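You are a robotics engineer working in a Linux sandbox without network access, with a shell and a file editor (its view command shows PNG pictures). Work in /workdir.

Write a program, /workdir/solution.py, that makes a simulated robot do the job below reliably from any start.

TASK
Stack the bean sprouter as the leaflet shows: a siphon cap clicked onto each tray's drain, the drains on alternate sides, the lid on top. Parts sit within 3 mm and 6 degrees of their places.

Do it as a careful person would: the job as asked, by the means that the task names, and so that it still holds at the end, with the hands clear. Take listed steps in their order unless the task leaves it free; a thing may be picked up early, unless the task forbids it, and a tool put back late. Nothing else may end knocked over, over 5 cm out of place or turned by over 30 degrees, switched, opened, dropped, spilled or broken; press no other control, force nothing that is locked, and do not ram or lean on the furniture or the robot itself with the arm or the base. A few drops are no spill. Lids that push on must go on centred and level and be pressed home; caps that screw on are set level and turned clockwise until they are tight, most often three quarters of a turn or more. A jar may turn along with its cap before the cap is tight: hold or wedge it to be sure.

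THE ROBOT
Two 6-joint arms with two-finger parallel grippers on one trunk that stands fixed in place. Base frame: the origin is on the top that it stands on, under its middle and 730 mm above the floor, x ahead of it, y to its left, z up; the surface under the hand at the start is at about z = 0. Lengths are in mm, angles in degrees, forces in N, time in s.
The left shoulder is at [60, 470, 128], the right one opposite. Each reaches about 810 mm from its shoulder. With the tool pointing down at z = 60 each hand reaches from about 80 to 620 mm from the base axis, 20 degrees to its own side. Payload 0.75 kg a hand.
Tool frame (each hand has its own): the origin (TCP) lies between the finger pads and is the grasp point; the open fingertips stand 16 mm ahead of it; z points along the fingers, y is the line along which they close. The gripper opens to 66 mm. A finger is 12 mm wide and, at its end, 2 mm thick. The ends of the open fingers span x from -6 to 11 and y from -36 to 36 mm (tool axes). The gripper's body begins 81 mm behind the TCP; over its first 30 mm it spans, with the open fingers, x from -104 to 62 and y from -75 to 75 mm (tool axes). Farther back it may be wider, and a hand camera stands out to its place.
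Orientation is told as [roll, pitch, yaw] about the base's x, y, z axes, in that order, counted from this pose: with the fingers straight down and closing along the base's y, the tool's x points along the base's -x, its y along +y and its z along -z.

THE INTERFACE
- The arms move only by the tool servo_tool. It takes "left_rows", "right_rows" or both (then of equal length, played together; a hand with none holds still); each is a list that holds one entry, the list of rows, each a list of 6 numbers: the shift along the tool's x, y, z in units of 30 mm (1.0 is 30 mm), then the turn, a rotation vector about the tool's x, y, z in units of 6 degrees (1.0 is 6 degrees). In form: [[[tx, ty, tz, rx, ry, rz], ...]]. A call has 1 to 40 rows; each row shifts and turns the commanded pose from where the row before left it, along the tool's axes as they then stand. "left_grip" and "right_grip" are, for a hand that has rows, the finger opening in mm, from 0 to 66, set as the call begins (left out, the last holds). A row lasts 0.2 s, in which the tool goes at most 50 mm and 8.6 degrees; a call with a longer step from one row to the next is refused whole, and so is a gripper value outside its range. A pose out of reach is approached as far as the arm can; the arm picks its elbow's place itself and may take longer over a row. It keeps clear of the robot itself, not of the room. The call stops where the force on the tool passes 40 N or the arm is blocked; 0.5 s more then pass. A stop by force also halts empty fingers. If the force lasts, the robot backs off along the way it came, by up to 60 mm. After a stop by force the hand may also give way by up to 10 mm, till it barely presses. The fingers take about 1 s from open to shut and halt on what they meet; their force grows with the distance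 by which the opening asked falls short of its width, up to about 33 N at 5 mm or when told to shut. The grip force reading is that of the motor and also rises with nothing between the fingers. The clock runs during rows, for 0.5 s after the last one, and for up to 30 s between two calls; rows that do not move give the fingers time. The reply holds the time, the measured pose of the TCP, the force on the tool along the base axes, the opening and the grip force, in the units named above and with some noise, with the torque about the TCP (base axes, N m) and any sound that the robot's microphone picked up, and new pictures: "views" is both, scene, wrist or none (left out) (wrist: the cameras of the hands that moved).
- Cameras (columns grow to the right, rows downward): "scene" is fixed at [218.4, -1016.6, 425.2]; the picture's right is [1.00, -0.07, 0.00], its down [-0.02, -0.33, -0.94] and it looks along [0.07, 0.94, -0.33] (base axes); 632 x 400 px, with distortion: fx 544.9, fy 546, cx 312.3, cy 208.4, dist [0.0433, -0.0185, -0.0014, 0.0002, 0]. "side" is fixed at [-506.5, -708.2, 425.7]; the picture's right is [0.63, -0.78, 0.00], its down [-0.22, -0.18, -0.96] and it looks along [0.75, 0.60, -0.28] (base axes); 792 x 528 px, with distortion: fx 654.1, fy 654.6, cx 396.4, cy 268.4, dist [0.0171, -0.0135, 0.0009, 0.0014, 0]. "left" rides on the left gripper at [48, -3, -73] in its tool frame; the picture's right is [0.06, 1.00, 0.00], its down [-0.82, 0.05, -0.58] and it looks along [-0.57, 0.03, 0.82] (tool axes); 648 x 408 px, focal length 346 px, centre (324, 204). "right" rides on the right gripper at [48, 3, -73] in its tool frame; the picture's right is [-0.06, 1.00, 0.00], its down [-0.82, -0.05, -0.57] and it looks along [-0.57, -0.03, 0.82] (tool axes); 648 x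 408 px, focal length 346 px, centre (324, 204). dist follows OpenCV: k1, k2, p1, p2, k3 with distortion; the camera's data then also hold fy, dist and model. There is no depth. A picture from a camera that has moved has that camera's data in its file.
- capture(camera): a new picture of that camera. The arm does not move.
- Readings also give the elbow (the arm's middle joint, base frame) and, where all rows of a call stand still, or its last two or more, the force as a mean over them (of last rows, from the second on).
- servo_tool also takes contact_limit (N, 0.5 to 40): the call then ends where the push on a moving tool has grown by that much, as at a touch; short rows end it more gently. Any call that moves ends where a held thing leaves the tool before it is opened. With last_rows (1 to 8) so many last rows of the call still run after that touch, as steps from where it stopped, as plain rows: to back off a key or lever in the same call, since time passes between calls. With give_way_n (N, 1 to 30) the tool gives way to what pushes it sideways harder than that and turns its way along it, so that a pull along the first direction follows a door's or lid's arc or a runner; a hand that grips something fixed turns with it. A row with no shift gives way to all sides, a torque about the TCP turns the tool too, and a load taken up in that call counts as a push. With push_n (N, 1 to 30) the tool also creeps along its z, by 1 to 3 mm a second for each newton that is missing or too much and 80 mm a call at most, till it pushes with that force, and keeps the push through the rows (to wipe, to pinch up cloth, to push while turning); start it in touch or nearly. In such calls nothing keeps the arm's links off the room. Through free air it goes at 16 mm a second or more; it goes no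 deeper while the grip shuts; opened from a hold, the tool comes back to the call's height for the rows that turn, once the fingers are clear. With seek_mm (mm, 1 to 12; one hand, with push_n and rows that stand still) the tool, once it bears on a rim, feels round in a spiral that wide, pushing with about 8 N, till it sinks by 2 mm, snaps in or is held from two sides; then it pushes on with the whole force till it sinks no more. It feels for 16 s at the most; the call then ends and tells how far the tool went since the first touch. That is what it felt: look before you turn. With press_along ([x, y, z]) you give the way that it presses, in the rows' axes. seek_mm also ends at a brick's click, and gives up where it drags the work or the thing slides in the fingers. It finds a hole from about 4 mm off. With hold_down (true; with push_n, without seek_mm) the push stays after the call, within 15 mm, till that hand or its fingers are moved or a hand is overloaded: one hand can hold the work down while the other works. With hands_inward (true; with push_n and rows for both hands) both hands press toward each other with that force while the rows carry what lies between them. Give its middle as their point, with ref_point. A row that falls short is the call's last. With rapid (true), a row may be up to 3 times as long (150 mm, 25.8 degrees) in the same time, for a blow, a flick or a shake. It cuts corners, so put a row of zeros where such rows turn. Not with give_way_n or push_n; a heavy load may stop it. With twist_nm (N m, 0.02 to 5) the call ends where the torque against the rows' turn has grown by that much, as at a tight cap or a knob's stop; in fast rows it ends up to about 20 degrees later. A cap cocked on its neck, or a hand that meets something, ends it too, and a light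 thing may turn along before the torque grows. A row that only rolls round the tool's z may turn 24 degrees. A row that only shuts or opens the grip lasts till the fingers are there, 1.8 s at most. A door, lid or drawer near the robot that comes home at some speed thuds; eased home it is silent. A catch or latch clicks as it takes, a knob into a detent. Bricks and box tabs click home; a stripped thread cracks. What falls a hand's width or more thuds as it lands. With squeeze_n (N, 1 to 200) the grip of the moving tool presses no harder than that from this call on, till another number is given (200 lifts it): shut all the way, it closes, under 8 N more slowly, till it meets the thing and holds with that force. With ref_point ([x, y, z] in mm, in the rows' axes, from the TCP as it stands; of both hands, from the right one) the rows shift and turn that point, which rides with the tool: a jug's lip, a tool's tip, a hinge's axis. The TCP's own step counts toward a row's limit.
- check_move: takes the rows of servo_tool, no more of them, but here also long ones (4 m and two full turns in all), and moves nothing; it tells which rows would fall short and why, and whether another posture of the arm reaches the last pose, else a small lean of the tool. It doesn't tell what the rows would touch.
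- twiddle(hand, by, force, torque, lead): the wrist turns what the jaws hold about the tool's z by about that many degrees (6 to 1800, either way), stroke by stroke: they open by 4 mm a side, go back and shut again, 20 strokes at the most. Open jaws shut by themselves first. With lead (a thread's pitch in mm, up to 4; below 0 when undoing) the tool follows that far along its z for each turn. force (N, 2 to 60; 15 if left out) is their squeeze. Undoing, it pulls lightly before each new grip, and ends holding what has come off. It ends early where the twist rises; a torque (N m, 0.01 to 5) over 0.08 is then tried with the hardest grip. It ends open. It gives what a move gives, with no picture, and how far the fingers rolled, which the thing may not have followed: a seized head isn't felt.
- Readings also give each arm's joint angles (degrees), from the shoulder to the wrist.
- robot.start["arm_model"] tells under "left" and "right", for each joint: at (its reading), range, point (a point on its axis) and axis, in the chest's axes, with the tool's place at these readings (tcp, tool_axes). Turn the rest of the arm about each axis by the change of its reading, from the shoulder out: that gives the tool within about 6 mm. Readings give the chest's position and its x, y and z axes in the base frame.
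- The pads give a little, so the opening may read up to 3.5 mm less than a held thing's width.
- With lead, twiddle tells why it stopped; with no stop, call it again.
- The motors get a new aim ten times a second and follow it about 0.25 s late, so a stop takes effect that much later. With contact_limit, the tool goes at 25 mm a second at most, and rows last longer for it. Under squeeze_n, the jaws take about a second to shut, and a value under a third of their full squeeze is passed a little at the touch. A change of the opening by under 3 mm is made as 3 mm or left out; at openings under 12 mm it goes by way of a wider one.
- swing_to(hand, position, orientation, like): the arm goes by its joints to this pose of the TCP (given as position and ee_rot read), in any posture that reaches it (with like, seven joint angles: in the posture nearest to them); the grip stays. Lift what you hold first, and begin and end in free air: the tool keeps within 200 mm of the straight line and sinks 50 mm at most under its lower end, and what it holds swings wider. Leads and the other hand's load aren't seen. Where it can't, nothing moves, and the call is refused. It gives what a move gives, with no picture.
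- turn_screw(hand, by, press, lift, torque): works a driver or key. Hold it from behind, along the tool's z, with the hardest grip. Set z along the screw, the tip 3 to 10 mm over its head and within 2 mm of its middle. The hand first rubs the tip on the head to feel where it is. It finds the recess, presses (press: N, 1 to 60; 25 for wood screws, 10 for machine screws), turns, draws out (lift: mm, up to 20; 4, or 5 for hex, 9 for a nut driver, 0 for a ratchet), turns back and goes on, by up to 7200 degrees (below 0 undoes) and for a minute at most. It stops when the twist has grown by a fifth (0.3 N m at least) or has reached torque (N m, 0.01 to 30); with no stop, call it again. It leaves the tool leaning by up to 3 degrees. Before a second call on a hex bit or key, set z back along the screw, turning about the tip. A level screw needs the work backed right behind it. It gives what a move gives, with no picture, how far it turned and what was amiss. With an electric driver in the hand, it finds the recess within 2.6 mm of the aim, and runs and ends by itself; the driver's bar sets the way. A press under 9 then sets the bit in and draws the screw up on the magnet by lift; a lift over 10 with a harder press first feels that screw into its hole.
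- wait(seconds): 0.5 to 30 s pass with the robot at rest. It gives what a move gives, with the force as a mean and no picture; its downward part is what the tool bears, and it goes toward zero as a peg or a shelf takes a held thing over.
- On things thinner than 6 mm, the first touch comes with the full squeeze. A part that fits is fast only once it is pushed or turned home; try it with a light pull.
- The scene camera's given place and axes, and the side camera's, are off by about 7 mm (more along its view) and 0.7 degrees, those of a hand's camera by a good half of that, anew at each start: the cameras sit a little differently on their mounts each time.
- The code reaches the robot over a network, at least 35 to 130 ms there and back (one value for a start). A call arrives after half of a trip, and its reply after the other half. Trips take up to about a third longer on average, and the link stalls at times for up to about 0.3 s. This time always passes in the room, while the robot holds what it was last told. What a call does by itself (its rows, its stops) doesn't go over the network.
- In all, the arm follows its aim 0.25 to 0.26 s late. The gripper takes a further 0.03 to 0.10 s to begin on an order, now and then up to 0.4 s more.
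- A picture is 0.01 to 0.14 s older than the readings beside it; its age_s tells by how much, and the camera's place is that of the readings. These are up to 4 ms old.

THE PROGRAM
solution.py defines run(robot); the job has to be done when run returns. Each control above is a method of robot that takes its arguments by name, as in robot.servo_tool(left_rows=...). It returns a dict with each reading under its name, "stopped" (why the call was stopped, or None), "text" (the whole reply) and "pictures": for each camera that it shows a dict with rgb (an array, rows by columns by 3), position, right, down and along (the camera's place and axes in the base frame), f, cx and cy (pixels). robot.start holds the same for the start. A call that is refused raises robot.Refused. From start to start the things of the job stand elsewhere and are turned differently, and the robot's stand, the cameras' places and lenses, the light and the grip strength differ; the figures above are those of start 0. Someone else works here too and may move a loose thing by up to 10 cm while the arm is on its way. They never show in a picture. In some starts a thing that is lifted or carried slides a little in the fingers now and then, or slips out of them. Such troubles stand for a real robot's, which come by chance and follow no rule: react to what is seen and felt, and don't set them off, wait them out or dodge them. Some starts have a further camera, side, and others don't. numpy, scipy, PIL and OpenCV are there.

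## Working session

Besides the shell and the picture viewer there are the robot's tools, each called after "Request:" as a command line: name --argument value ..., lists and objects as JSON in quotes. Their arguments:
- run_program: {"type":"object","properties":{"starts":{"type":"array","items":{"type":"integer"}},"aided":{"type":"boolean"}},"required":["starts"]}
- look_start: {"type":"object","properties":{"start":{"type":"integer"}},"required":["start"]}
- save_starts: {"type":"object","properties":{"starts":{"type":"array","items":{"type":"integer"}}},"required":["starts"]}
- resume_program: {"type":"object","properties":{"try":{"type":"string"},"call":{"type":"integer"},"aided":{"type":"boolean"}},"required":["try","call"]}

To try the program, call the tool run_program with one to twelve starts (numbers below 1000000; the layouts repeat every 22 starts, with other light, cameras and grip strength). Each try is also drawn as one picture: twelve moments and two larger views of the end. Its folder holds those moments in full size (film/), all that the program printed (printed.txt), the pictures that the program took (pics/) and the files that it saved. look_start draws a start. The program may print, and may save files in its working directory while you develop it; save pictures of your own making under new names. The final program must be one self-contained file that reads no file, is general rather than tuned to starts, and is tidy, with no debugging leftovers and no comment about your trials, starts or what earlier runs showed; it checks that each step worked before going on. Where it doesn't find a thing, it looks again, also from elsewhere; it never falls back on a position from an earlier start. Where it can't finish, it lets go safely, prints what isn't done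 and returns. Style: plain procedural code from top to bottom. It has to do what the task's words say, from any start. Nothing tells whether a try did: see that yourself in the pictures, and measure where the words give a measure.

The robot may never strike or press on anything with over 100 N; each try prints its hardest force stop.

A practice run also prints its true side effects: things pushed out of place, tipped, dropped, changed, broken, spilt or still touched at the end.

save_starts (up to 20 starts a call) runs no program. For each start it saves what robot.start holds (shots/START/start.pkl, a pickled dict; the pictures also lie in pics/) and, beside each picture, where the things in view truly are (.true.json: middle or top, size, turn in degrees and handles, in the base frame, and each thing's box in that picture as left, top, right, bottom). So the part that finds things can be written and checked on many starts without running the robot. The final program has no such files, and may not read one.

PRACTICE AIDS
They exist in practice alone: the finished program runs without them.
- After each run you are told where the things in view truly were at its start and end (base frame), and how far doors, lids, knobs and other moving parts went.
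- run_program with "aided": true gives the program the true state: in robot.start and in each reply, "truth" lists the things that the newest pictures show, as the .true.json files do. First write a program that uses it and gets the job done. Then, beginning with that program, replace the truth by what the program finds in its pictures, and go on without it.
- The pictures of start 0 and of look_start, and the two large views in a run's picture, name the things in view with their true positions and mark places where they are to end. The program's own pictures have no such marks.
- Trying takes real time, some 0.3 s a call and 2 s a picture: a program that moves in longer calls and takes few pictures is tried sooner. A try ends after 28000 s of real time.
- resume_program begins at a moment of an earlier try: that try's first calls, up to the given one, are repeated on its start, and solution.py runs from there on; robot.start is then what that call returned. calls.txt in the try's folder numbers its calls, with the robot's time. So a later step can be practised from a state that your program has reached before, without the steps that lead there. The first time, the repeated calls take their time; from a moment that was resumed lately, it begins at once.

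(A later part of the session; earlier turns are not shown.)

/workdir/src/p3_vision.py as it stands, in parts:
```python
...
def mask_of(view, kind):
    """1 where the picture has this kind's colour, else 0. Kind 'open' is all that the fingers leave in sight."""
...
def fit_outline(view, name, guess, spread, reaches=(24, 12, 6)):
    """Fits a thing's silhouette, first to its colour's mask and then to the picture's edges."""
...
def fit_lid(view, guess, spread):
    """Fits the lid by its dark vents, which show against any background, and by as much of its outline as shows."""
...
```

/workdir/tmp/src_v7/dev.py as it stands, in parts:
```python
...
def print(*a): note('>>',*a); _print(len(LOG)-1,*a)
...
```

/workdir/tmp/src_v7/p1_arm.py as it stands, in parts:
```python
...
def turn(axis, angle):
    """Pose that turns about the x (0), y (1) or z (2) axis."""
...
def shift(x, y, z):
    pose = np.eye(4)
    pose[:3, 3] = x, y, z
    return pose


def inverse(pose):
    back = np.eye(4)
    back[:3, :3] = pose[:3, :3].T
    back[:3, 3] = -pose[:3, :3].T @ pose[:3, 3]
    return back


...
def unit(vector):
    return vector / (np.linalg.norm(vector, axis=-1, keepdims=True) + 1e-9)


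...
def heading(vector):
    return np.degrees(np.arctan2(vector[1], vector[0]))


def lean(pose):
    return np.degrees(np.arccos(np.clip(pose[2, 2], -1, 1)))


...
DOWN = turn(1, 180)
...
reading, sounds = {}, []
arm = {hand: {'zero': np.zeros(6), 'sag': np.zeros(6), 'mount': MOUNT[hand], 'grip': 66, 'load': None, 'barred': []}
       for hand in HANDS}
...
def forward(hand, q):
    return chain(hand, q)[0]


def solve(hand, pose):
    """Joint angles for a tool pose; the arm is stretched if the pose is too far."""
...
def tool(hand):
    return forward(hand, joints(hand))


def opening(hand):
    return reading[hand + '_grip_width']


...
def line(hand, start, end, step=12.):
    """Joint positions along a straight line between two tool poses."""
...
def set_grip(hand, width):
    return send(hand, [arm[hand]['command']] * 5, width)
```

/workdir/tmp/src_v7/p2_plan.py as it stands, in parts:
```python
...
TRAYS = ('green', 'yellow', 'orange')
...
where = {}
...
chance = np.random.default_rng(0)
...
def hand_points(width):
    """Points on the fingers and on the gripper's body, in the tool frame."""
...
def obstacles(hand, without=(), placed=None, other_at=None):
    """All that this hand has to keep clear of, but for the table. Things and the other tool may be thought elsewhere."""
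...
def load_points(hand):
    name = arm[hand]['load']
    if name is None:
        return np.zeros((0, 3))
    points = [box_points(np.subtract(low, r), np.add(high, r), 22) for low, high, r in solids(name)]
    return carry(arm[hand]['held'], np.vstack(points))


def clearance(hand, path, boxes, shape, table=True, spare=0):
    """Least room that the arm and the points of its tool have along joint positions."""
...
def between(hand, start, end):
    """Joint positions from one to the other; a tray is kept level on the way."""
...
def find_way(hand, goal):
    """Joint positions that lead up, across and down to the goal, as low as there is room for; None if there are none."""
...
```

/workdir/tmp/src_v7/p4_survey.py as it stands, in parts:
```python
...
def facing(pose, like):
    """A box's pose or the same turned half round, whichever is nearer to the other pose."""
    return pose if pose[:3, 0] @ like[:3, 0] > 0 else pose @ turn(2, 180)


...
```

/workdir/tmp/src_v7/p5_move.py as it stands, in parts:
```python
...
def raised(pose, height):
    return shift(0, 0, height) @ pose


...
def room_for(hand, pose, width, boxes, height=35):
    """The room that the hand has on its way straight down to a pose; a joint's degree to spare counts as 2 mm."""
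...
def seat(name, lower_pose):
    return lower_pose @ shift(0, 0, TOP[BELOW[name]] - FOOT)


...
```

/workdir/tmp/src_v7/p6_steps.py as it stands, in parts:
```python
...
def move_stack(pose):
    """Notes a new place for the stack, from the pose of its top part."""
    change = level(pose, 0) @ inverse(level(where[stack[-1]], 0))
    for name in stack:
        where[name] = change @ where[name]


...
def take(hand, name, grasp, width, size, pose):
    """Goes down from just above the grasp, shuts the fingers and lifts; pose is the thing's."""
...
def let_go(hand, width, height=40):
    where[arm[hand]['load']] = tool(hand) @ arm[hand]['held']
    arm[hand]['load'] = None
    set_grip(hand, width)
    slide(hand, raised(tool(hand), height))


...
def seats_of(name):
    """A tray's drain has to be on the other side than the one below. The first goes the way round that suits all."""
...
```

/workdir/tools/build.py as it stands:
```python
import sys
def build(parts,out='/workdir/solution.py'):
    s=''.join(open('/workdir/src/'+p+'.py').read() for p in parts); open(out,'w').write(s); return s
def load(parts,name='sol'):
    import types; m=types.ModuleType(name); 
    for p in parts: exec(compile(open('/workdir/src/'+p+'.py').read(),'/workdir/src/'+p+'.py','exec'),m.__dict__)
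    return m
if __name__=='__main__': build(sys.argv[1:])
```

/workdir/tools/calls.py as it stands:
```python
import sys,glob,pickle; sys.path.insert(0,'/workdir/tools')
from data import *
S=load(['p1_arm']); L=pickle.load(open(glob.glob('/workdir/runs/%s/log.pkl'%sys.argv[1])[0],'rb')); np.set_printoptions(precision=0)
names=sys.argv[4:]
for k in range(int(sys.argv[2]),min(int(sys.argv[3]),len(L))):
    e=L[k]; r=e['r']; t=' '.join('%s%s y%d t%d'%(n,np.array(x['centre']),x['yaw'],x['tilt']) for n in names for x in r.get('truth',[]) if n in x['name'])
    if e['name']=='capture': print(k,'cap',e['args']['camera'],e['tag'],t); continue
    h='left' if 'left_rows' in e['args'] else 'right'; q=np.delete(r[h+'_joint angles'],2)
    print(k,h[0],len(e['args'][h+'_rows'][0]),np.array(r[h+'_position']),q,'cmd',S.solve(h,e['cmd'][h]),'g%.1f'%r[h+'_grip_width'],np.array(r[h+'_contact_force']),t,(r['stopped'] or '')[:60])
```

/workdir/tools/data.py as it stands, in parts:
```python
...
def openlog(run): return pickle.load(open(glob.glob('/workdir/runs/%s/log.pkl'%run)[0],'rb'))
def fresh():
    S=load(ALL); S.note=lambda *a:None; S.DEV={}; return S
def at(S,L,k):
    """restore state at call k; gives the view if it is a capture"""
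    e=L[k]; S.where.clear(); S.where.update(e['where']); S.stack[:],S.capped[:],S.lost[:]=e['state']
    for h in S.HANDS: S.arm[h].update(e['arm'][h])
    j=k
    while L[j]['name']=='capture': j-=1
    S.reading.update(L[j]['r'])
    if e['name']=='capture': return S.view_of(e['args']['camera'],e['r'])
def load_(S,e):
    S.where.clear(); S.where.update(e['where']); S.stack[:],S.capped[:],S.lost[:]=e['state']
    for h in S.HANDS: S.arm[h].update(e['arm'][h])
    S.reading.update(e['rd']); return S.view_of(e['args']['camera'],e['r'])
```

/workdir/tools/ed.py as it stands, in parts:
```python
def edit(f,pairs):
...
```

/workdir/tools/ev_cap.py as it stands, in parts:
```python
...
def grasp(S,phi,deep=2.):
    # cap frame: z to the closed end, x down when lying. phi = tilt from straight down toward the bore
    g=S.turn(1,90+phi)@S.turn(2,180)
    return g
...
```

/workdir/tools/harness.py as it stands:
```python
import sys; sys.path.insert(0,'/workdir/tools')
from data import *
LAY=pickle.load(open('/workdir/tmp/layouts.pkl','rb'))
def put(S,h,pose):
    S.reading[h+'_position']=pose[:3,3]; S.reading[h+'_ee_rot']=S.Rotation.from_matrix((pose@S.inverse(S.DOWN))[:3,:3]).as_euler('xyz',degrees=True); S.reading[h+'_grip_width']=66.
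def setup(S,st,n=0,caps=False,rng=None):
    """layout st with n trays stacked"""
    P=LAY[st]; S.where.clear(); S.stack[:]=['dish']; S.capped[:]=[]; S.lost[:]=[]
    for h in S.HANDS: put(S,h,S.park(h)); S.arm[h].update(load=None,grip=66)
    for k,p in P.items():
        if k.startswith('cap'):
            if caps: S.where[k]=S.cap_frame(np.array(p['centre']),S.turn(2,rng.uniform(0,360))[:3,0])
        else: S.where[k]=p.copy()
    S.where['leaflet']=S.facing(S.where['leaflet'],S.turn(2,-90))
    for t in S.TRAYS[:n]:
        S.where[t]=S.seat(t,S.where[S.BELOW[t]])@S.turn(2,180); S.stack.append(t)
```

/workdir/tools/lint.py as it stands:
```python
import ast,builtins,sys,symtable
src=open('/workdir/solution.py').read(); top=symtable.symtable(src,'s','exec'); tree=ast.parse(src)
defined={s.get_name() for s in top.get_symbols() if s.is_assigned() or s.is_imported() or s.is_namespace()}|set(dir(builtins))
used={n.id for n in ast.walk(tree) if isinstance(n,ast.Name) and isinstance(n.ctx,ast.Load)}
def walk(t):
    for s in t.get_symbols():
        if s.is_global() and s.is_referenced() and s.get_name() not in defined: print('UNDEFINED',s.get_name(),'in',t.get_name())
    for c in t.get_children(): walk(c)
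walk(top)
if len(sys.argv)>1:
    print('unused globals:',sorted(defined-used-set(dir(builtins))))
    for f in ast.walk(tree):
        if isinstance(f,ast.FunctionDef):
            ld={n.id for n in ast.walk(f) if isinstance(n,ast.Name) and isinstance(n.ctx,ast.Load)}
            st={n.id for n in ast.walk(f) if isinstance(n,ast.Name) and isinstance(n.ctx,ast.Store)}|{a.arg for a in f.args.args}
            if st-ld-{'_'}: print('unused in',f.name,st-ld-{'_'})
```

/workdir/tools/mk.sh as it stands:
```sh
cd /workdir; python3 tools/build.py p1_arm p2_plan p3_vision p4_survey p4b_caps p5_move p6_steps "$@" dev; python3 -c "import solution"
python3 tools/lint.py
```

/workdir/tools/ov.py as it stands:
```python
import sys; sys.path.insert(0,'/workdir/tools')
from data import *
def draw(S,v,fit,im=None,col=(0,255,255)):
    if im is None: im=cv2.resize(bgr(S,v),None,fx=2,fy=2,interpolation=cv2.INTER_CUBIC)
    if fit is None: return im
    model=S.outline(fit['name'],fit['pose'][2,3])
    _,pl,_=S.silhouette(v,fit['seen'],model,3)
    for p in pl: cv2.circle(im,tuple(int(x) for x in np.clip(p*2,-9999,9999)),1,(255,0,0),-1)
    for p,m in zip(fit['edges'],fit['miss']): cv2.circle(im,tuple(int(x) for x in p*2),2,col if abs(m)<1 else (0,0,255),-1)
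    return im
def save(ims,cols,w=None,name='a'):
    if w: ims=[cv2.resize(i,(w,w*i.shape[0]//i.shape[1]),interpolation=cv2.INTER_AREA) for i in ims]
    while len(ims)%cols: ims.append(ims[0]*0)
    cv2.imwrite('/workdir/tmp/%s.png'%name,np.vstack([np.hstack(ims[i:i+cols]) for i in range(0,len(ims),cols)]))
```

```bash
cd /workdir; export OMP_NUM_THREADS=1; cat > tmp/t.py <<'E'
import sys; sys.path.insert(0,'/workdir/tools')
from ov import *
S=fresh(); L=openlog('034_start79')
at(S,L,283); 
for h in S.HANDS: S.arm[h].update(L[282]['arm'][h])
S.reading.update(L[281]['r']); hand='right'
goal=S.seat('orange',S.where['yellow'])@S.turn(2,180); held=S.arm['right']['held']
boxes=S.obstacles('right'); shape=np.vstack([S.hand_points(3),S.load_points('right')])
a=S.solve(hand,S.raised(S.tool(hand),90)); b=S.solve(hand,S.raised(goal,47)@S.inverse(held))
via=(a+b)/2
P=[a]+S.between(hand,a,via)+S.between(hand,via,b)
for q in P[::3]: print(q,'%.0f'%S.clearance(hand,[q],boxes,shape),(S.forward(hand,q)@held)[:3,3],'%.0f'%S.heading((S.forward(hand,q)@held)[:3,0]))
print()
for q in S.line(hand,S.forward(hand,a),S.forward(hand,b))[::2]: print(q,'%.0f'%S.clearance(hand,[q],boxes,shape),(S.forward(hand,q)@held)[:3,3])
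print([S.find_way('right',S.raised(goal,32)@S.inverse(held)) is not None for _ in range(8)])
E
python3 tmp/t.py
```

```text
[39.13 12.14 92.86 18.45 97.89 40.67] 40 [ 276.2  -155.77  114.15] -2
[ 41.97  18.83  83.    15.23 104.23  30.76] 8 [ 275.56 -139.69  116.8 ] 12
[ 45.68  25.14  72.69  10.61 110.41  21.25] -1 [ 273.54 -125.43  118.92] 26
[ 49.52  31.26  62.28   5.33 116.12  10.57] 2 [ 270.96 -113.06  120.53] 40
[ 53.42  37.21  51.78  -0.77 121.11  -1.61] -1 [ 268.59 -102.37  121.74] 55
[ 57.33  42.92  41.31  -7.67 125.03 -15.42] -50 [267.05 -92.98 122.8 ] 70
[ 61.14  48.22  31.2  -15.   127.49 -30.56] -50 [266.77 -84.34 124.06] 85
[ 64.71  52.72  22.19 -21.97 128.12 -46.14] -50 [267.92 -75.84 125.92] 101
[ 67.92  54.97  17.19 -27.25 125.91 -60.4 ] -50 [270.45 -66.86 128.82] 116
[ 70.68  52.76  20.69 -29.69 119.49 -71.25] -50 [274.02 -56.83 133.16] 130
[ 72.96  49.38  26.02 -30.76 112.27 -80.7 ] 14 [278.1  -45.3  139.28] 144
[ 74.79  46.24  30.38 -31.04 105.62 -89.91] 22 [282.01 -32.01 147.47] 157
[ 76.24  43.52  33.42 -30.56  99.8  -99.25] 33 [284.94 -16.87 157.85] 169

[ 41.15  14.28  89.48  16.94 100.31  37.35] 25 [ 270.57 -148.01  115.82]
[ 45.1   18.5   82.61  13.68 105.09  30.34] -1 [ 259.72 -134.23  119.16]
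[ 48.93  22.61  75.64  10.05 109.67  22.73] -0 [ 249.82 -122.62  122.53]
[ 52.63  26.61  68.63   6.01 113.94  14.41] 3 [ 241.3  -112.94  125.93]
[ 56.16  30.46  61.66   1.53 117.74   5.28] 3 [ 234.52 -104.85  129.35]
[ 59.51  34.13  54.8   -3.4  120.91  -4.69] 7 [229.78 -97.97 132.8 ]
[ 62.66  37.57  48.2   -8.67 123.26 -15.47] -50 [227.28 -91.84 136.27]
[ 65.58  40.68  42.   -14.09 124.62 -26.9 ] -50 [227.14 -85.97 139.76]
[ 68.24  43.36  36.49 -19.31 124.8  -38.67] -50 [229.35 -79.88 143.26]
[ 70.61  45.39  32.07 -23.94 123.64 -50.38] -50 [233.83 -73.08 146.78]
[ 72.66  46.52  29.29 -27.56 121.02 -61.58] 25 [240.36 -65.11 150.29]
[ 74.36  46.55  28.55 -29.95 116.93 -72.  ] 29 [248.67 -55.58 153.8 ]
[ 75.66  45.63  29.61 -31.14 111.65 -81.72] 32 [258.39 -44.14 157.31]
[ 76.54  44.18  31.64 -31.29 105.67 -91.15] 36 [269.09 -30.55 160.8 ]
[  76.98   42.65   33.78  -30.52   99.48 -100.72] 39 [280.31 -14.65 164.27]
[True, True, True, True, True, True, True, True]
```

```bash
cd /workdir; export OMP_NUM_THREADS=1; cat src/x_lid.py tmp/resume.txt src/x_press.py; cat > tmp/e.py <<'E'
import sys; sys.path.insert(0,'/workdir/tools')
from ed import edit
edit('p2_plan',[("for _ in range(99)]","for _ in range(200)]"),
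("""    tries += [(chance.uniform(100, 300), chance.normal([0, -10, 0, 0, 0, 0], [25, 18, 18, 15, 15, 30])) for _ in range(200)]""",
"""    tries += zip(chance.uniform(100, 300, 200), chance.normal([0, -10, 0, 0, 0, 0], [25, 18, 18, 15, 15, 30], (200, 6)))""")])
edit('p5_move',[
("def plan_carry(",'''def thickness(name, grasp):
    """How much of a tray's wall or of the lid's knob this grasp has between the jaws."""
    return 3 if name in TRAYS else 50 if abs(grasp[0, 1]) > .7 else 16


def plan_carry('''),
("    for place, along in [((0, 0, 23), 0)] if name == 'lid' else walls:","    for place, along in [((0, 0, 23), 0), ((0, 0, 23), 90)] if name == 'lid' else walls:"),
("""                start = where[name] @ grasp
                room = min(room_for(hand, start, 34, boxes, 60), room_for(hand, raised(start, 45), 66, boxes, 0))""",
"""                start, size = where[name] @ grasp, thickness(name, grasp)
                room = min(room_for(hand, start, size + 30, boxes, 60), room_for(hand, raised(start, 45), 66, boxes, 0))"""),
("room_for(hand, pose @ grasp, 26, boxes))","room_for(hand, pose @ grasp, size + 22, boxes))"),
])
edit('p1_arm',[("state['grip'] = options[hand + '_grip'] = float(grip)","state['grip'] = options[hand + '_grip'] = float(min(grip, 66))")])
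edit('p6_steps',[
("    take(hand, name, where[name] @ grasp, 40 if name == 'lid' else 34, 16 if name == 'lid' else 3, where[name])",
 "    take(hand, name, where[name] @ grasp, thickness(name, grasp) + 30, thickness(name, grasp), where[name])"),
("set_grip(hand, 34)","set_grip(hand, state['size'] + 20)"),
("let_go(hand, 34 if name == 'lid' else 26)","let_go(hand, arm[hand]['size'] + 22)"),
("let_go(hand, min(opening(hand) + 18, 66))","let_go(hand, opening(hand) + 18)"),
("set_grip(hand, min(opening(hand) + 14, 66))","set_grip(hand, opening(hand) + 14)"),
("'%.0f' % lean(grasp @ DOWN))\n    return hand","'%.0f' % lean(grasp @ DOWN), thickness(name, grasp))\n    return hand"),
])
E
python3 tmp/e.py; cat > tmp/t.py <<'E'
import sys; sys.path.insert(0,'/workdir/tools')
from harness import *
from data import *
S=fresh(); rng=np.random.default_rng(0)
for lay in range(22):
    out=[]
    for d in (0,15,30,45):
        setup(S,lay,3,False,rng)
        u=S.unit(S.where['dish'][:3,3]-[60,-470,0]); S.move_stack(S.shift(*u*d)@S.where['orange'])
        seats=S.seats_of('lid'); hand='right'
        sc,g,p=S.plan_carry(hand,'lid',seats)
        out.append('%.0f'%(sc)+('' if g is None else ' t%.0f s%d'%(S.lean(g@S.DOWN),S.thickness('lid',g))))
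    print(lay,out)
E
python3 tmp/t.py
```

```text
def run(r):
    global robot
    st=start_number(); src=open('/workdir/tmp/resume.txt').read().split()[0]+'_start%d'%st
    k=[int(l.split()[0]) for l in open('/workdir/runs/%s/notes.txt'%src) if '== put the lid' in l][0]
    robot=r; restore(src,k)
    persist(stack_up,'lid'); persist(lambda _:None,None)
027

def run(r):
    global robot
    robot=r; restore('015_start3',115); h='right'; st=arm[h]; P=tool(h)
    cap=carry(P@st['held'],[0,0,11.5]); note('cap top',cap)
    let_go(h,28,20); look('left'); look(h); set_grip(h,0)
    tip=shift(3.4,0,16); T=shift(*cap)@shift(*-P[:3,3])@P@inverse(tip)
    settle(h,raised(T,5),.7,6); look(h)
    q0=motors(h); lower(h,T[2,3]-1)
    for k in range(22):
        send(h,[raised(st['command'],-1),raised(st['command'],-2),raised(st['command'],-2)])
        q=motors(h); note(carry(tool(h)@tip,[0,0,0])-cap,np.round(100*(solve(h,st['command'])-q)).astype(int),reading['right_contact_force'],extra())
        if reading['stopped'] or reading['right_contact_force'][2]>35: break
    look('left'); look(h)
    slide(h,raised(T,40)); look('left'); look(h)
0 ['22 t10 s16', '22 t10 s16', '22 t10 s16', '19 t20 s16']
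1 ['24 t0 s16', '19 t20 s16', '11 t10 s50', '11 t10 s50']
2 ['24 t0 s16', '24 t0 s16', '24 t0 s16', '24 t0 s16']
3 ['21 t10 s16', '18 t20 s16', '18 t20 s16', '16 t30 s16']
4 ['12 t10 s50', '9 t20 s50', '9 t20 s50', '9 t20 s50']
5 ['24 t0 s16', '24 t0 s16', '18 t0 s16', '16 t10 s16']
6 ['24 t0 s16', '24 t0 s16', '21 t10 s16', '10 t10 s50']
7 ['22 t10 s16', '22 t10 s16', '19 t20 s16', '19 t20 s16']
8 ['24 t0 s16', '21 t10 s16', '20 t10 s16', '17 t20 s16']
9 ['24 t0 s16', '24 t0 s16', '21 t10 s16', '19 t20 s16']
10 ['24 t0 s16', '21 t10 s16', '21 t10 s16', '18 t20 s16']
11 ['22 t10 s16', '22 t10 s16', '19 t20 s16', '19 t20 s16']
12 ['24 t0 s16', '24 t0 s16', '24 t0 s16', '24 t0 s16']
13 ['22 t10 s16', '20 t20 s16', '17 t30 s16', '13 t30 s16']
14 ['24 t0 s16', '24 t0 s16', '21 t10 s16', '21 t10 s16']
15 ['21 t10 s16', '21 t10 s16', '19 t10 s16', '18 t20 s16']
16 ['24 t0 s16', '21 t10 s16', '19 t20 s16', '16 t30 s16']
17 ['21 t10 s16', '21 t10 s16', '18 t20 s16', '18 t20 s16']
18 ['19 t20 s16', '17 t30 s16', '7 t20 s50', '5 t30 s50']
19 ['18 t20 s16', '15 t30 s16', '9 t20 s50', '9 t20 s50']
20 ['23 t0 s16', '23 t0 s16', '23 t0 s16', '17 t20 s16']
21 ['19 t0 s16', '18 t20 s16', '18 t20 s16', '18 t20 s16']
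```

```bash
cd /workdir; echo 034 > tmp/resume.txt; sh tools/mk.sh x_lid
```

```text
(no output)
```

Request:
resume_program --try "034_start70" --call 503 --aided true

```text
start 70: the program crashed; ended at 1822 s after 180 calls; force stops 0; side effects: sp lid is still touched; picture: runs/035_start70/film.png
truly, at the start (base frame, mm): sprouter drip dish middle [250.0, 29.0, 23.0], turned -26.0 degrees; green sprouting tray middle [194.0, 204.0, 23.0], turned 7.0 degrees; yellow sprouting tray middle [267.0, 413.0, 23.0], turned 31.0 degrees; orange sprouting tray middle [231.0, -148.0, 23.0], turned 88.0 degrees; vented sprouter lid middle [382.0, -409.0, 15.0], turned 125.0 degrees; siphon cap middle [332.0, -126.0, 9.0], turned 145.0 degrees; siphon cap middle [148.0, -150.0, 9.0], turned -126.0 degrees; siphon cap middle [135.0, -87.0, 9.0], turned 15.0 degrees; leaflet middle [533.0, 106.0, 133.0], turned -79.0 degrees; peg rack middle [278.0, -278.0, 9.0], turned -90.0 degrees
truly, at the end (base frame, mm): sprouter drip dish middle [251.0, 30.0, 23.0], turned -26.0 degrees; green sprouting tray middle [252.0, 31.0, 62.0], turned -26.0 degrees; yellow sprouting tray middle [250.0, 30.0, 102.0], turned 154.0 degrees; orange sprouting tray middle [250.0, 31.0, 142.0], turned -26.0 degrees; vented sprouter lid middle [387.0, -411.0, 15.0], turned 124.0 degrees; siphon cap middle [210.0, 50.0, 100.0], turned -29.0 degrees; siphon cap middle [290.0, 12.0, 140.0], turned -175.0 degrees; siphon cap middle [292.0, 11.0, 60.0], turned -33.0 degrees; peg rack middle [278.0, -278.0, 9.0], turned -90.0 degrees; leaflet middle [533.0, 106.0, 133.0], turned -79.0 degrees; red plug middle [245.0, -670.0, 8.0], turned -90.0 degrees; red plug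 middle [245.0, -750.0, 8.0], turned -90.0 degrees; red lead middle [124.0, -710.0, 3.0]
14 Trying again: lid is not where it was.
36 Trying again: lid is not where it was.
61 Trying again: lid is not where it was.
84 Trying again: lid is not where it was.
107 Trying again: lid is not where it was.
131 Trying again: lid is not where it was.
156 Trying again: lid is not where it was.
180 Trying again: lid is not where it was.
Traceback (most recent call last):
  File "solution.py", line 2056, in run
    try: _run(Logged(r))
         ~~~~^^^^^^^^^^^
  File "solution.py", line 2020, in run
    persist(stack_up,'lid'); persist(lambda _:None,None)
    ~~~~~~~^^^^^^^^^^^^^^^^
  File "solution.py", line 1984, in persist
    raise GiveUp('it went wrong %d times' % tries)
<run_path>.GiveUp: it went wrong 8 times
```

```bash
cd /workdir; cat runs/035*/notes.txt
```

```text
4 look lid [ 0.6 -0.4 0. 0.3 0.3 -0. ] 0.99 0.99 0.5
4 plan right 12 [ 0. 0. 23.] 10 50
7 above [ 0.6 1.2 0.2 -0.5 0.1 0. ] 1.0 0.32
14 grip lid 43.4 [-0.5 -0.6 0.7]
14 >> Trying again: lid is not where it was.
26 found lid [ 379.9 -412.2 -1. ] 124.26402249206853 0.28976082414964804 1.9741618310767248
28 look lid [-1.5 -1.3 0. 0.3 0.4 -0.2] 1.0 0.92 0.7
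28 plan right 11 [ 0. 0. 23.] 10 50
31 above [ 1. 0.9 0.1 -0.5 -0.1 0.1] 1.0 0.34
36 grip lid 43.2 [-0.1 -1.1 0.6]
36 >> Trying again: lid is not where it was.
48 found lid [ 381.3 -413.3 -0.9] 124.03403922616816 0.22177721208957848 2.017683971840902
50 look lid [-1.9 -0.9 -0.1 0.4 0.4 -0.1] 1.0 0.93 0.6
50 plan right 9 [ 0. 0. 23.] 10 50
53 above [ 1.1 0.8 0.4 -0.6 0. 0. ] 1.0 0.33
61 grip lid 43.2 [-0.7 -1.1 -0.4]
61 >> Trying again: lid is not where it was.
73 found lid [ 383.1 -415. -1.3] 123.93826198883028 0.27905205932298377 1.9926377523186036
75 look lid [-0.9 -0.1 -0.1 -0. 0. 0. ] 1.0 1.0 0.2
75 plan right 13 [ 0. 0. 23.] 20 50
78 above [ 0.2 0. 0.5 -0.1 0.3 -0.1] 0.99 0.3
84 grip lid 43.4 [-0.9 -0. -0.6]
84 >> Trying again: lid is not where it was.
96 found lid [ 384.9 -416.2 -0.5] 123.97478387541308 0.6497950256564872 1.9962135692024967
98 look lid [ 0.6 0.2 -0.1 -0. 0.1 0. ] 0.99 0.96 0.3
98 plan right 13 [ 0. 0. 23.] 10 50
101 above [ 0.2 0.3 0.2 -0.2 0.3 -0.1] 1.0 0.34
107 grip lid 43.2 [0.4 0.8 0.6]
107 >> Trying again: lid is not where it was.
119 found lid [ 382.9 -414.5 -0.9] 123.98612278070944 0.28279369775991264 1.9899930092935274
121 look lid [-0.2 -0.1 -0.2 -0.1 -0.1 -0. ] 1.0 1.0 0.0
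121 plan right 13 [ 0. 0. 23.] 10 50
124 above [-0.4 0.1 0.4 -0. 0.5 -0.1] 1.0 0.33
131 grip lid 43.2 [0.5 0.6 0.8]
131 >> Trying again: lid is not where it was.
143 found lid [ 382.4 -413.8 -1.4] 123.87148096927946 0.2957003301035685 1.995801155258014
145 look lid [-0. -0.7 0.1 0.1 0.1 -0. ] 1.0 0.94 0.2
145 plan right 11 [ 0. 0. 23.] 20 50
148 above [-0.6 0.5 0.2 -0.3 0.3 -0.1] 1.0 0.31
156 grip lid 43.2 [-0.4 0.3 0.8]
156 >> Trying again: lid is not where it was.
168 found lid [ 384.5 -413.9 -0.1] 123.85719230387129 0.4198501180979167 1.970310812138522
170 look lid [ 0.1 -0.2 0.1 -0.2 0.3 0. ] 1.0 0.9 0.2
170 plan right 13 [ 0. 0. 23.] 10 50
173 above [ 0.8 0.6 0.2 -0.1 0.1 -0.1] 1.0 0.34
180 grip lid 43.2 [0.1 0.5 0.4]
180 >> Trying again: lid is not where it was.
180 Traceback most recent call last: File "solution.py" line 2056 in run try: _runLoggedr ~~~~^^^^^^^^^^^ File "solution.py" line 2020 in run persiststack_up'lid'; persistlambda _:NoneNone ~~~~~~~^^^^^^^^^^^^^^^^ File "solution.py" line 1984 in persist raise GiveUp'it went wrong %d times' % tries <run_path>.GiveUp: it went wrong 8 times
```

```bash
cd /workdir; sed -i "s/return 3 if name in TRAYS else 50 if/return 3 if name in TRAYS else 44 if/" src/p5_move.py; sh tools/mk.sh x_lid
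```

```text
(no output)
```

Request:
resume_program --try "034_start70" --call 503 --aided true

```text
start 70: the program ran to its end; ended at 1479 s after 89 calls; force stops 0; side effects: none; picture: runs/036_start70/film.png
truly, at the start (base frame, mm): sprouter drip dish middle [250.0, 29.0, 23.0], turned -26.0 degrees; green sprouting tray middle [194.0, 204.0, 23.0], turned 7.0 degrees; yellow sprouting tray middle [267.0, 413.0, 23.0], turned 31.0 degrees; orange sprouting tray middle [231.0, -148.0, 23.0], turned 88.0 degrees; vented sprouter lid middle [382.0, -409.0, 15.0], turned 125.0 degrees; siphon cap middle [332.0, -126.0, 9.0], turned 145.0 degrees; siphon cap middle [148.0, -150.0, 9.0], turned -126.0 degrees; siphon cap middle [135.0, -87.0, 9.0], turned 15.0 degrees; leaflet middle [533.0, 106.0, 133.0], turned -79.0 degrees; peg rack middle [278.0, -278.0, 9.0], turned -90.0 degrees
truly, at the end (base frame, mm): sprouter drip dish middle [251.0, 30.0, 23.0], turned -26.0 degrees; green sprouting tray middle [251.0, 30.0, 62.0], turned -27.0 degrees; yellow sprouting tray middle [252.0, 28.0, 102.0], turned 153.0 degrees; orange sprouting tray middle [252.0, 27.0, 142.0], turned -27.0 degrees; vented sprouter lid middle [251.0, 27.0, 174.0], turned 153.0 degrees; siphon cap middle [292.0, 7.0, 140.0], turned -176.0 degrees; peg rack middle [278.0, -278.0, 9.0], turned -90.0 degrees; red plug middle [245.0, -670.0, 8.0], turned -90.0 degrees; red plug middle [245.0, -750.0, 8.0], turned -90.0 degrees; red lead middle [124.0, -710.0, 3.0]
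19 Trying again: the lid is not seen in the hand.
```

```bash
cd /workdir; cat runs/036*/notes.txt
```

```text
4 look lid [ 0.3 -0.1 0. 0.3 0.3 -0. ] 1.0 1.0 0.3
4 plan right 12 [ 0. 0. 23.] 10 44
7 above [ 0.6 1.1 0.4 -0.5 0.2 -0. ] 1.0 0.32
15 grip lid 43.2 [-1.2 -1.3 -0.9]
17 ref [-2.8 -0.2 1.3 0.1 -0.2 0. ] 0.89 0.89
19 part [-7.4 -0.2 35.2 -0.8 1.3 -1.4] 0.35 'gap 37.7'
19 >> Trying again: the lid is not seen in the hand.
33 look lid [-1.8 0. -0.1 0.1 0.1 0.3] 1.0 0.92 0.8
33 plan right 12 [ 0. 0. 23.] 10 44
36 above [ 0.7 0.8 0.3 -0.6 0. 0. ] 0.99 0.33
42 grip lid 43.2 [-0.1 1.2 1.9]
44 ref [ 1. -0.9 -0.3 -0. -0.1 -0.3] 0.86 0.79
46 part [ 2.5 0.4 33.1 -1.2 1.1 -0.4] 0.85 'gap 35.5'
50 part [-0.1 -0.5 14.6 -0.9 -0. -0.3] 0.85 'gap 15.4'
55 part [-0.8 1. 13.2 -0.8 0.1 0. ] 0.85 'gap 14.0'
57 part [-0.3 -0.3 5.4 0.1 0.2 0.1] 0.85 'gap 5.7'
60 part [-1.7 -0.9 0.1 -0.6 0.4 -0.1] 0.8 'gap 1.1'
61 base [[253. 31.1] 0.35 [253. 25.6] 0.15] T[251. 30.] 0:1 0:1 -1:1 0:1 z174
63 part [-1.7 -1. 0.2 -0.7 0.3 -0.2] 0.8 'gap 1.3'
84 part [-3.4 3. -0.4 -0.7 0.4 -0.2] 0.65 'gap 3.6'
84 base [[253.2 30.1] 0.34 [253. 25.] 0.15] T[251. 30.] 0:0 1:-2 1:-3 0:-3 z174
84 off [0.5 0.5 0. ]
87 part [-3.4 2.6 -0.1 -0.6 0.4 -0.1] 1.0 'gap 3.3'
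```

```bash
cd /workdir; export OMP_NUM_THREADS=1; cat tools/ev_mid.py; cat > tmp/t.py <<'E'
import sys; sys.path.insert(0,'/workdir/tools')
from ov import *
S=fresh(); L=openlog('036_start70'); ims=[]
v=at(S,L,61)
for name in ('green','dish'):
    f=S.fit_outline(v,name,S.raised(S.where[name],0),(5,5,.05,.02,.02,1),(12,6)); ims.append(draw(S,v,f)[:600,200:1100]); print(name,f['pose'][:3,3],f['match'],np.linalg.eigvalsh(f['information'][:2,:2]))
ims.append(cv2.cvtColor(cv2.resize((S.mask_of(v,'dish')*255).astype(np.uint8),None,fx=2,fy=2),cv2.COLOR_GRAY2BGR)[:600,200:1100])
v=at(S,L,19); ims.append(draw(S,v,None)[100:700,200:1100])
save(ims,2)
E
python3 tmp/t.py; grep -h " base " runs/03[34]*/notes.txt | cut -c1-120
```

```text
import sys,os; sys.path.insert(0,'/workdir/tools')
from data import *
S=fresh(); S.shear=lambda:''
# cache the straightening pictures
out=[]
for d in sorted(glob.glob('/workdir/runs/03[1-9]_start*')):
    if not os.path.exists(d+'/notes.txt'): continue
    N=[l.split() for l in open(d+'/notes.txt')]
    base=[int(l[0]) for l in N if l[1:2]==['base']]
    if not base: continue
    L=openlog(os.path.basename(d))
    for k in base:
        ref=max(j for j in range(k) if L[j]['tag']=='ref lid')
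        T={n:t for t in L[k]['r']['truth'] for n in ('dish','green','yellow','orange','lid') if n in t['name']}
        pack=lambda j:dict(L[j],rd={q:v for q,v in [x for x in L[:j+1] if x['name']!='capture'][-1]['r'].items() if q!='pictures'})
        out.append(dict(run=os.path.basename(d),k=k,first=k==base[0],T=T,e=pack(k),ref=pack(ref)))
pickle.dump(out,open('/workdir/tmp/mid.pkl','wb')); print(len(out))
green [253.04  31.32  39.  ] 0.3393939393939394 [ 8.74 36.55]
dish [253.02  25.86   0.  ] 0.17307692307692307 [ 6.23 16.36]
461 base [[200. -5.1] 0.52 [201.2 -4.1] 0.37] T[198. -8.] -1:0 -1:-1 -1:-1 0:-1 z174
480 base [[200.4 -3.8] 0.54 [201.2 -3.9] 0.38] T[198. -8.] 0:1 1:2 2:2 1:2 z174
439 base [[301.2 -0.4] 0.35 [301.6 0.4] 0.38] T[296. -3.] 0:-1 -1:-2 -1:-3 -1:-3 z175
459 base [[301.9 0.2] 0.36 [301.6 0.5] 0.38] T[296. -3.] 0:0 1:0 2:-1 2:0 z174
415 base [[298.6 -12.4] 0.21 [298.7 -12. ] 0.23] T[294. -16.] 0:0 -1:0 -1:0 -1:1 z175
430 base [[297.1 -12.3] 0.25 [298.8 -12.1] 0.21] T[294. -16.] 0:0 -1:1 0:0 0:0 z174
390 base [[205.4 13.5] 0.34 [206.3 14.7] 0.35] T[205. 12.] 0:0 0:-1 0:-2 -1:-2 z177
408 base [[205.9 14.2] 0.33 [206.3 14.5] 0.34] T[205. 12.] 1:1 1:1 2:0 1:1 z174
459 base [[191.1 35.9] 0.42 [191. 36.1] 0.41] T[195. 37.] -1:0 -2:0 -1:0 -1:-1 z176
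481 base [[192.6 35.4] 0.42 [191.1 36.3] 0.43] T[195. 37.] 0:-1 2:0 2:-1 2:-2 z174
428 base [[283.2 -5.2] 0.29 [284.1 -4.1] 0.33] T[282. -2.] 1:-1 2:-2 2:-2 3:-2 z174
448 base [[284.8 -4.9] 0.28 [283.7 -4.3] 0.32] T[282. -2.] 1:0 0:-1 1:-2 1:-1 z174
357 base [[138.9 15.7] 0.37 [140.4 16. ] 0.38] T[137. 13.] -1:-1 -2:-1 -2:-2 -2:-1 z175
379 base [[139.4 16.6] 0.55 [140.4 16.1] 0.4] T[137. 13.] 0:1 0:0 1:0 1:1 z174
392 base [[208.7 13. ] 0.54 [209.5 13.8] 0.47] T[213. 13.] -1:-1 -2:-1 -3:0 -3:0 z175
414 base [[208.7 13.9] 0.55 [209.8 13.8] 0.5] T[213. 13.] -1:1 0:2 1:1 1:1 z174
430 base [[209. 14.] 0.55 [209.7 13.8] 0.49] T[213. 13.] -1:1 0:2 1:2 0:2 z174
454 base [[286.7 14.2] 0.32 [288.8 13.6] 0.34] T[287. 12.] 0:1 -1:2 -1:2 0:2 z174
473 base [[289.4 13.3] 0.31 [288.8 13.6] 0.36] T[287. 12.] 0:0 0:0 -1:1 0:1 z174
491 base [[289.9 13.5] 0.32 [288.8 13.6] 0.34] T[287. 12.] 1:1 0:0 0:0 1:1 z174
403 base [[184.1 -2.4] 0.35 [184.2 -1.3] 0.37] T[180. -6.] 1:-1 2:-1 2:-2 3:-1 z175
420 base [[184. -2.] 0.25 [184.5 -1. ] 0.4] T[180. -6.] 1:0 2:1 2:1 2:2 z174
410 base [[194.1 -34.9] 0.52 [195. -33.7] 0.55] T[187. -32.] -1:-1 -1:-3 -2:-4 -1:-4 z175
431 base [[194.1 -34. ] 0.56 [195.1 -33.7] 0.54] T[187. -32.] 0:0 1:-1 1:-1 0:0 z174
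445 base [[255.2 18.1] 0.53 [256.2 18.1] 0.4] T[257. 10.] -1:0 -1:0 -1:-1 -1:0 z175
465 base [[254.7 17. ] 0.53 [255.9 17.2] 0.35] T[257. 10.] -1:0 0:0 1:0 0:1 z174
429 base [[189.9 34.6] 0.34 [189.4 36.5] 0.4] T[194. 37.] 1:-1 0:-2 -1:-3 -3:-3 z175
448 base [[189.5 34.6] 0.33 [189.1 36.6] 0.4] T[194. 37.] 1:-1 1:0 0:0 0:-1 z174
432 base [[286. -3.2] 0.32 [283.9 -2. ] 0.34] T[282. -1.] 1:-1 2:-2 2:-3 3:-3 z174
452 base [[286. -3.9] 0.3 [283.7 -2.8] 0.35] T[282. -1.] 1:-1 1:-2 2:-1 1:0 z174
452 base [[270. 28.5] 0.32 [272.2 29.8] 0.27] T[269. 26.] 0:-1 0:-2 0:-2 1:-2 z174
475 base [[271. 29.4] 0.33 [272.6 29.5] 0.19] T[269. 26.] 0:1 0:1 1:0 0:0 z174
379 base [[239.6 16.7] 0.55 [240.8 17.3] 0.47] T[234. 12.] -1:0 -1:-1 -2:-1 -2:0 z175
402 base [[240. 16.9] 0.52 [240.8 17.3] 0.48] T[234. 12.] 0:0 1:-1 2:-1 2:0 z174
394 base [[227.4 2.3] 0.36 [228.1 3.9] 0.37] T[221. 3.] 1:-1 2:-2 2:-3 2:-4 z175
417 base [[227.4 2.3] 0.36 [228.1 3.7] 0.36] T[221. 3.] 1:-1 1:0 2:0 2:1 z174
443 base [[242. -44.8] 0.49 [242.9 -44.8] 0.42] T[243. -48.] -1:0 0:1 -1:1 0:0 z174
460 base [[242.6 -44.5] 0.5 [242.9 -45.1] 0.4] T[243. -48.] 0:1 1:1 0:1 1:1 z174
420 base [[302.3 7.7] 0.43 [302.5 9. ] 0.39] T[296. 5.] 0:0 0:-1 1:-1 1:-2 z174
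443 base [[301.9 6.9] 0.4 [301.8 8.4] 0.35] T[296. 5.] 1:0 0:1 1:1 1:0 z174
469 base [[236.4 -23.3] 0.32 [235.9 -21.8] 0.33] T[230. -21.] 1:-1 1:-2 1:-3 1:-2 z176
492 base [[236.3 -22.5] 0.3 [235.8 -22.1] 0.32] T[230. -21.] 0:1 1:0 1:0 1:0 z174
408 base [[273.6 -21.4] 0.43 [273.2 -20.4] 0.47] T[267. -24.] 1:-1 2:-2 3:-2 3:-2 z175
430 base [[273.8 -20.8] 0.45 [273.3 -20.1] 0.49] T[267. -24.] 1:0 1:0 2:0 2:0 z174
453 base [[273.7 -20.5] 0.49 [273.3 -20. ] 0.5] T[267. -24.] 1:-1 1:-1 1:0 1:0 z174
```

View /workdir/tmp/a.png

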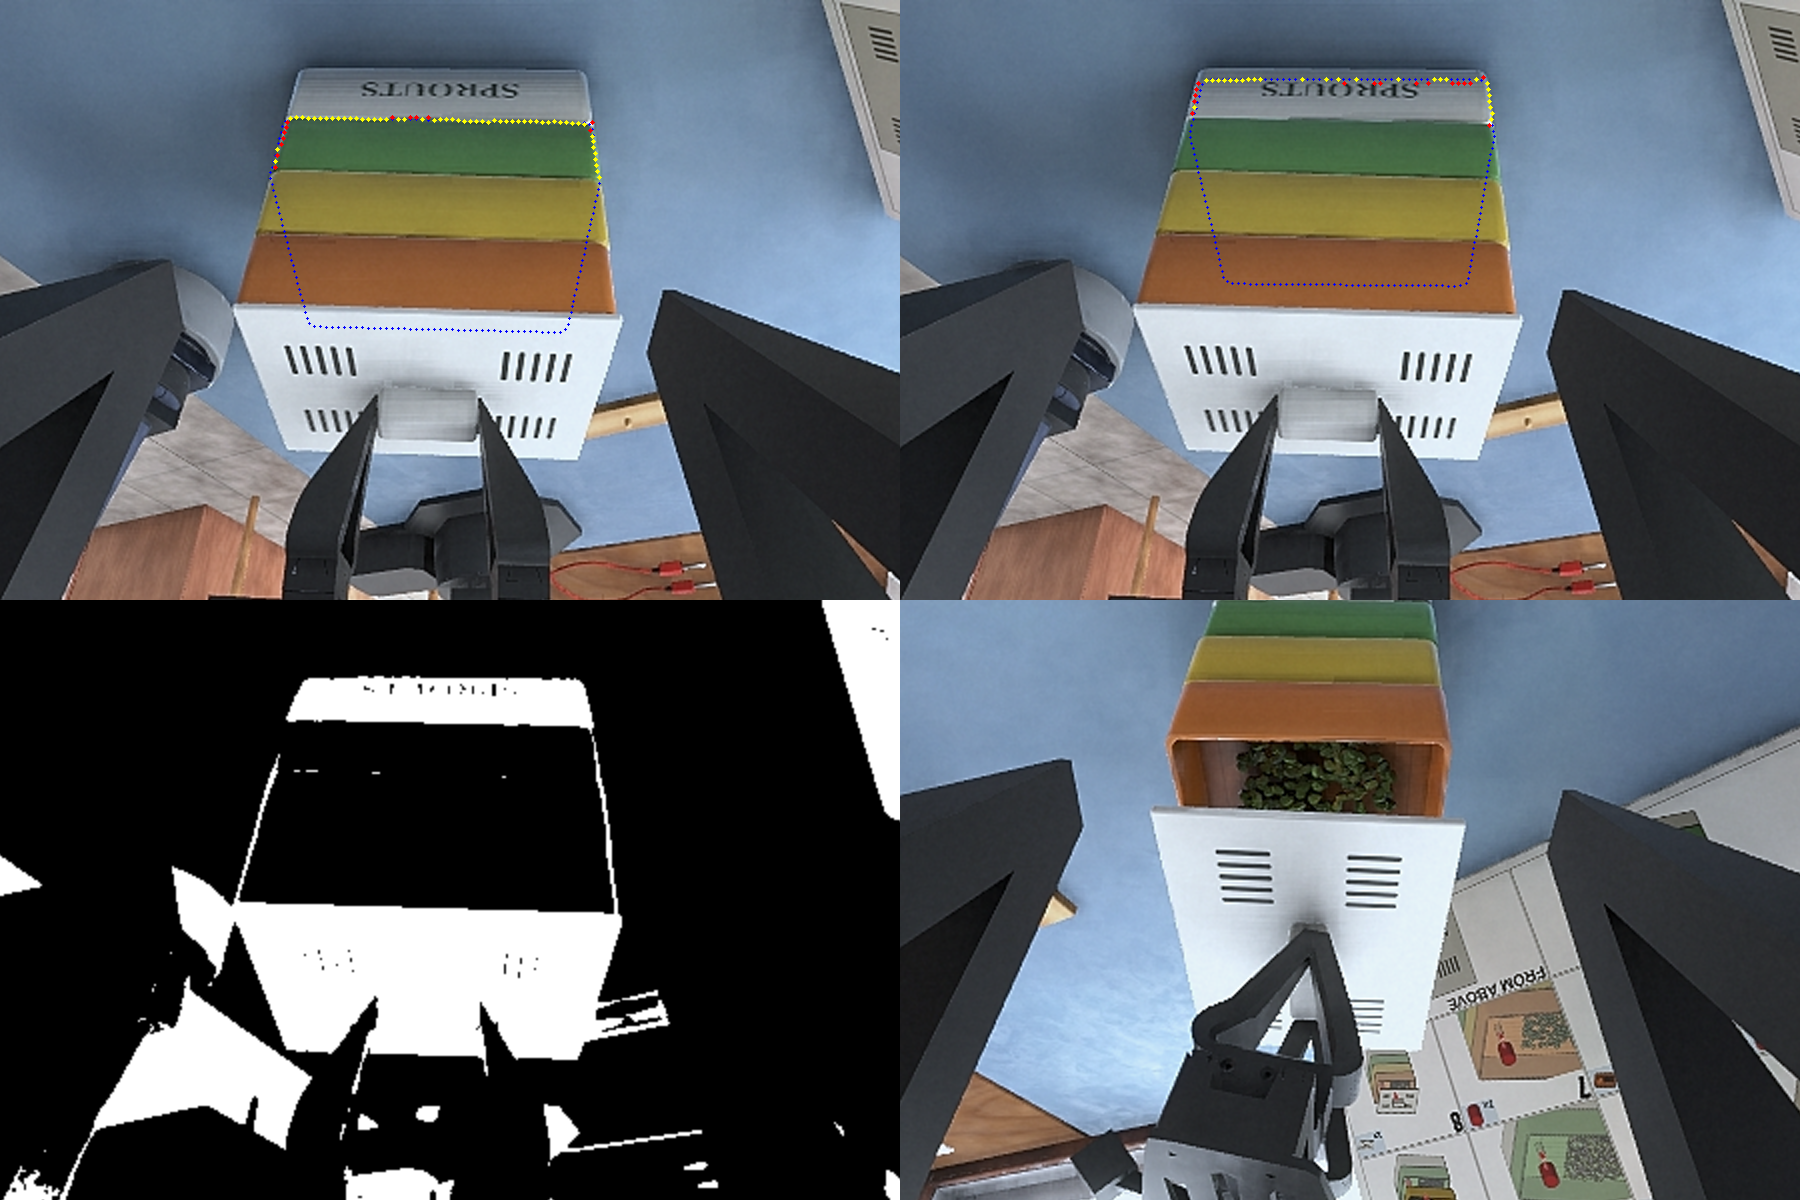

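```bash
cd /workdir; export OMP_NUM_THREADS=1; python3 tools/ev_mid.py; cat > tmp/t.py <<'E'
import sys; sys.path.insert(0,'/workdir/tools')
from ov import *
S=fresh(); S.shear=lambda:''; D=pickle.load(open('/workdir/tmp/mid.pkl','rb')); R={}; keys=[]
for d in D:
    v=load_(S,d['e']); T=d['T']
    if len(T)<5: continue
    if S.arm['right']['load']!='lid': continue
    g=S.tool('right')@S.arm['right']['held']
    f=S.fit_lid(v,g,(6,6,6,3,3,3))
    if not f or f['match']<.4: print('no lid',d['run'],d['k']); continue
    lid=f['pose']; usual=S.facing(S.seat('lid',S.where['orange']),lid); rise=lid[2,3]-usual[2,3]
    sp=(5,5,.05,.02,.02,1)
    F={n:S.fit_outline(v,n,S.raised(S.where[n],rise),sp,(12,6)) for n in ('dish','green','yellow')}
    P={n:F[n]['pose'][:2,3] for n in F if F[n]}
    for nm,s,re in (('seed1',1,()),('seed.5',.5,()),('seed.3',.3,())):
        f2=S.fit_outline(v,'dish',S.shift(*(P['green']-S.where['dish'][:2,3]),rise)@S.where['dish'],(s,s,.05,.02,.02,.5),re)
        P[nm]=f2['pose'][:2,3] if f2 else P['green']
    P['old']=(P['green']+2*P.get('dish',P['green']))/3
    P['mix1']=(P['green']+2*P['seed1'])/3
    dd=P.get('dish',P['green'])-P['green']; P['clip']=P['green']+dd*2/3/(1+(np.linalg.norm(dd)/3)**6)
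    true=np.subtract(T['lid']['centre'],T['dish']['centre'])[:2]; keys.append((d['run'],d['k']))
    for n in P: R.setdefault(n,[]).append(lid[:2,3]-P[n]-true)
for n,e in R.items():
    e=np.array(e); r=np.linalg.norm(e,axis=1); print(n,len(e),'mean',e.mean(0),'rms %.2f'%np.sqrt((r**2).mean()),np.sort(r)[-5:],keys[r.argmax()] if len(e)==len(keys) else '')
E
python3 tmp/t.py; python3 tools/calls.py 036_start70 18 20 lid orange
```

```text
84
dish 84 mean [-0.69 -0.33] rms 1.55 [2.86 2.99 3.1  4.94 5.13] ('036_start70', 84)
green 84 mean [-0.32  0.29] rms 1.52 [2.35 2.59 2.85 3.44 3.44] ('032_start45', 395)
yellow 84 mean [-0.54  0.7 ] rms 2.01 [3.09 3.33 3.45 3.46 3.56] ('032_start53', 431)
seed1 84 mean [-0.67 -0.4 ] rms 1.32 [2.5  2.61 2.83 2.91 3.1 ] ('032_start59', 462)
seed.5 84 mean [-0.61 -0.25] rms 1.37 [2.58 2.76 2.77 2.97 3.07] ('032_start59', 462)
seed.3 84 mean [-0.51 -0.04] rms 1.40 [2.45 2.61 3.01 3.04 3.28] ('032_start45', 395)
old 84 mean [-0.57 -0.12] rms 1.34 [2.52 2.55 3.   3.12 3.46] ('036_start70', 84)
mix1 84 mean [-0.55 -0.17] rms 1.25 [2.21 2.24 2.49 2.5  3.  ] ('032_start59', 462)
clip 84 mean [-0.57 -0.18] rms 1.27 [2.27 2.28 2.51 2.54 3.  ] ('032_start59', 462)
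18 r 30 [254.  38. 229.] [70. 34. 41. -4. 94.  6.] cmd [70. 34. 40. -4. 94.  6.] g43.2 [ -7. -24. -11.] lid[255.  29. 211.] y153 t1 orange[250.  31. 142.] y-26 t0 
19 cap left set lid lid[255.  29. 211.] y153 t1 orange[250.  31. 142.] y-26 t0
```

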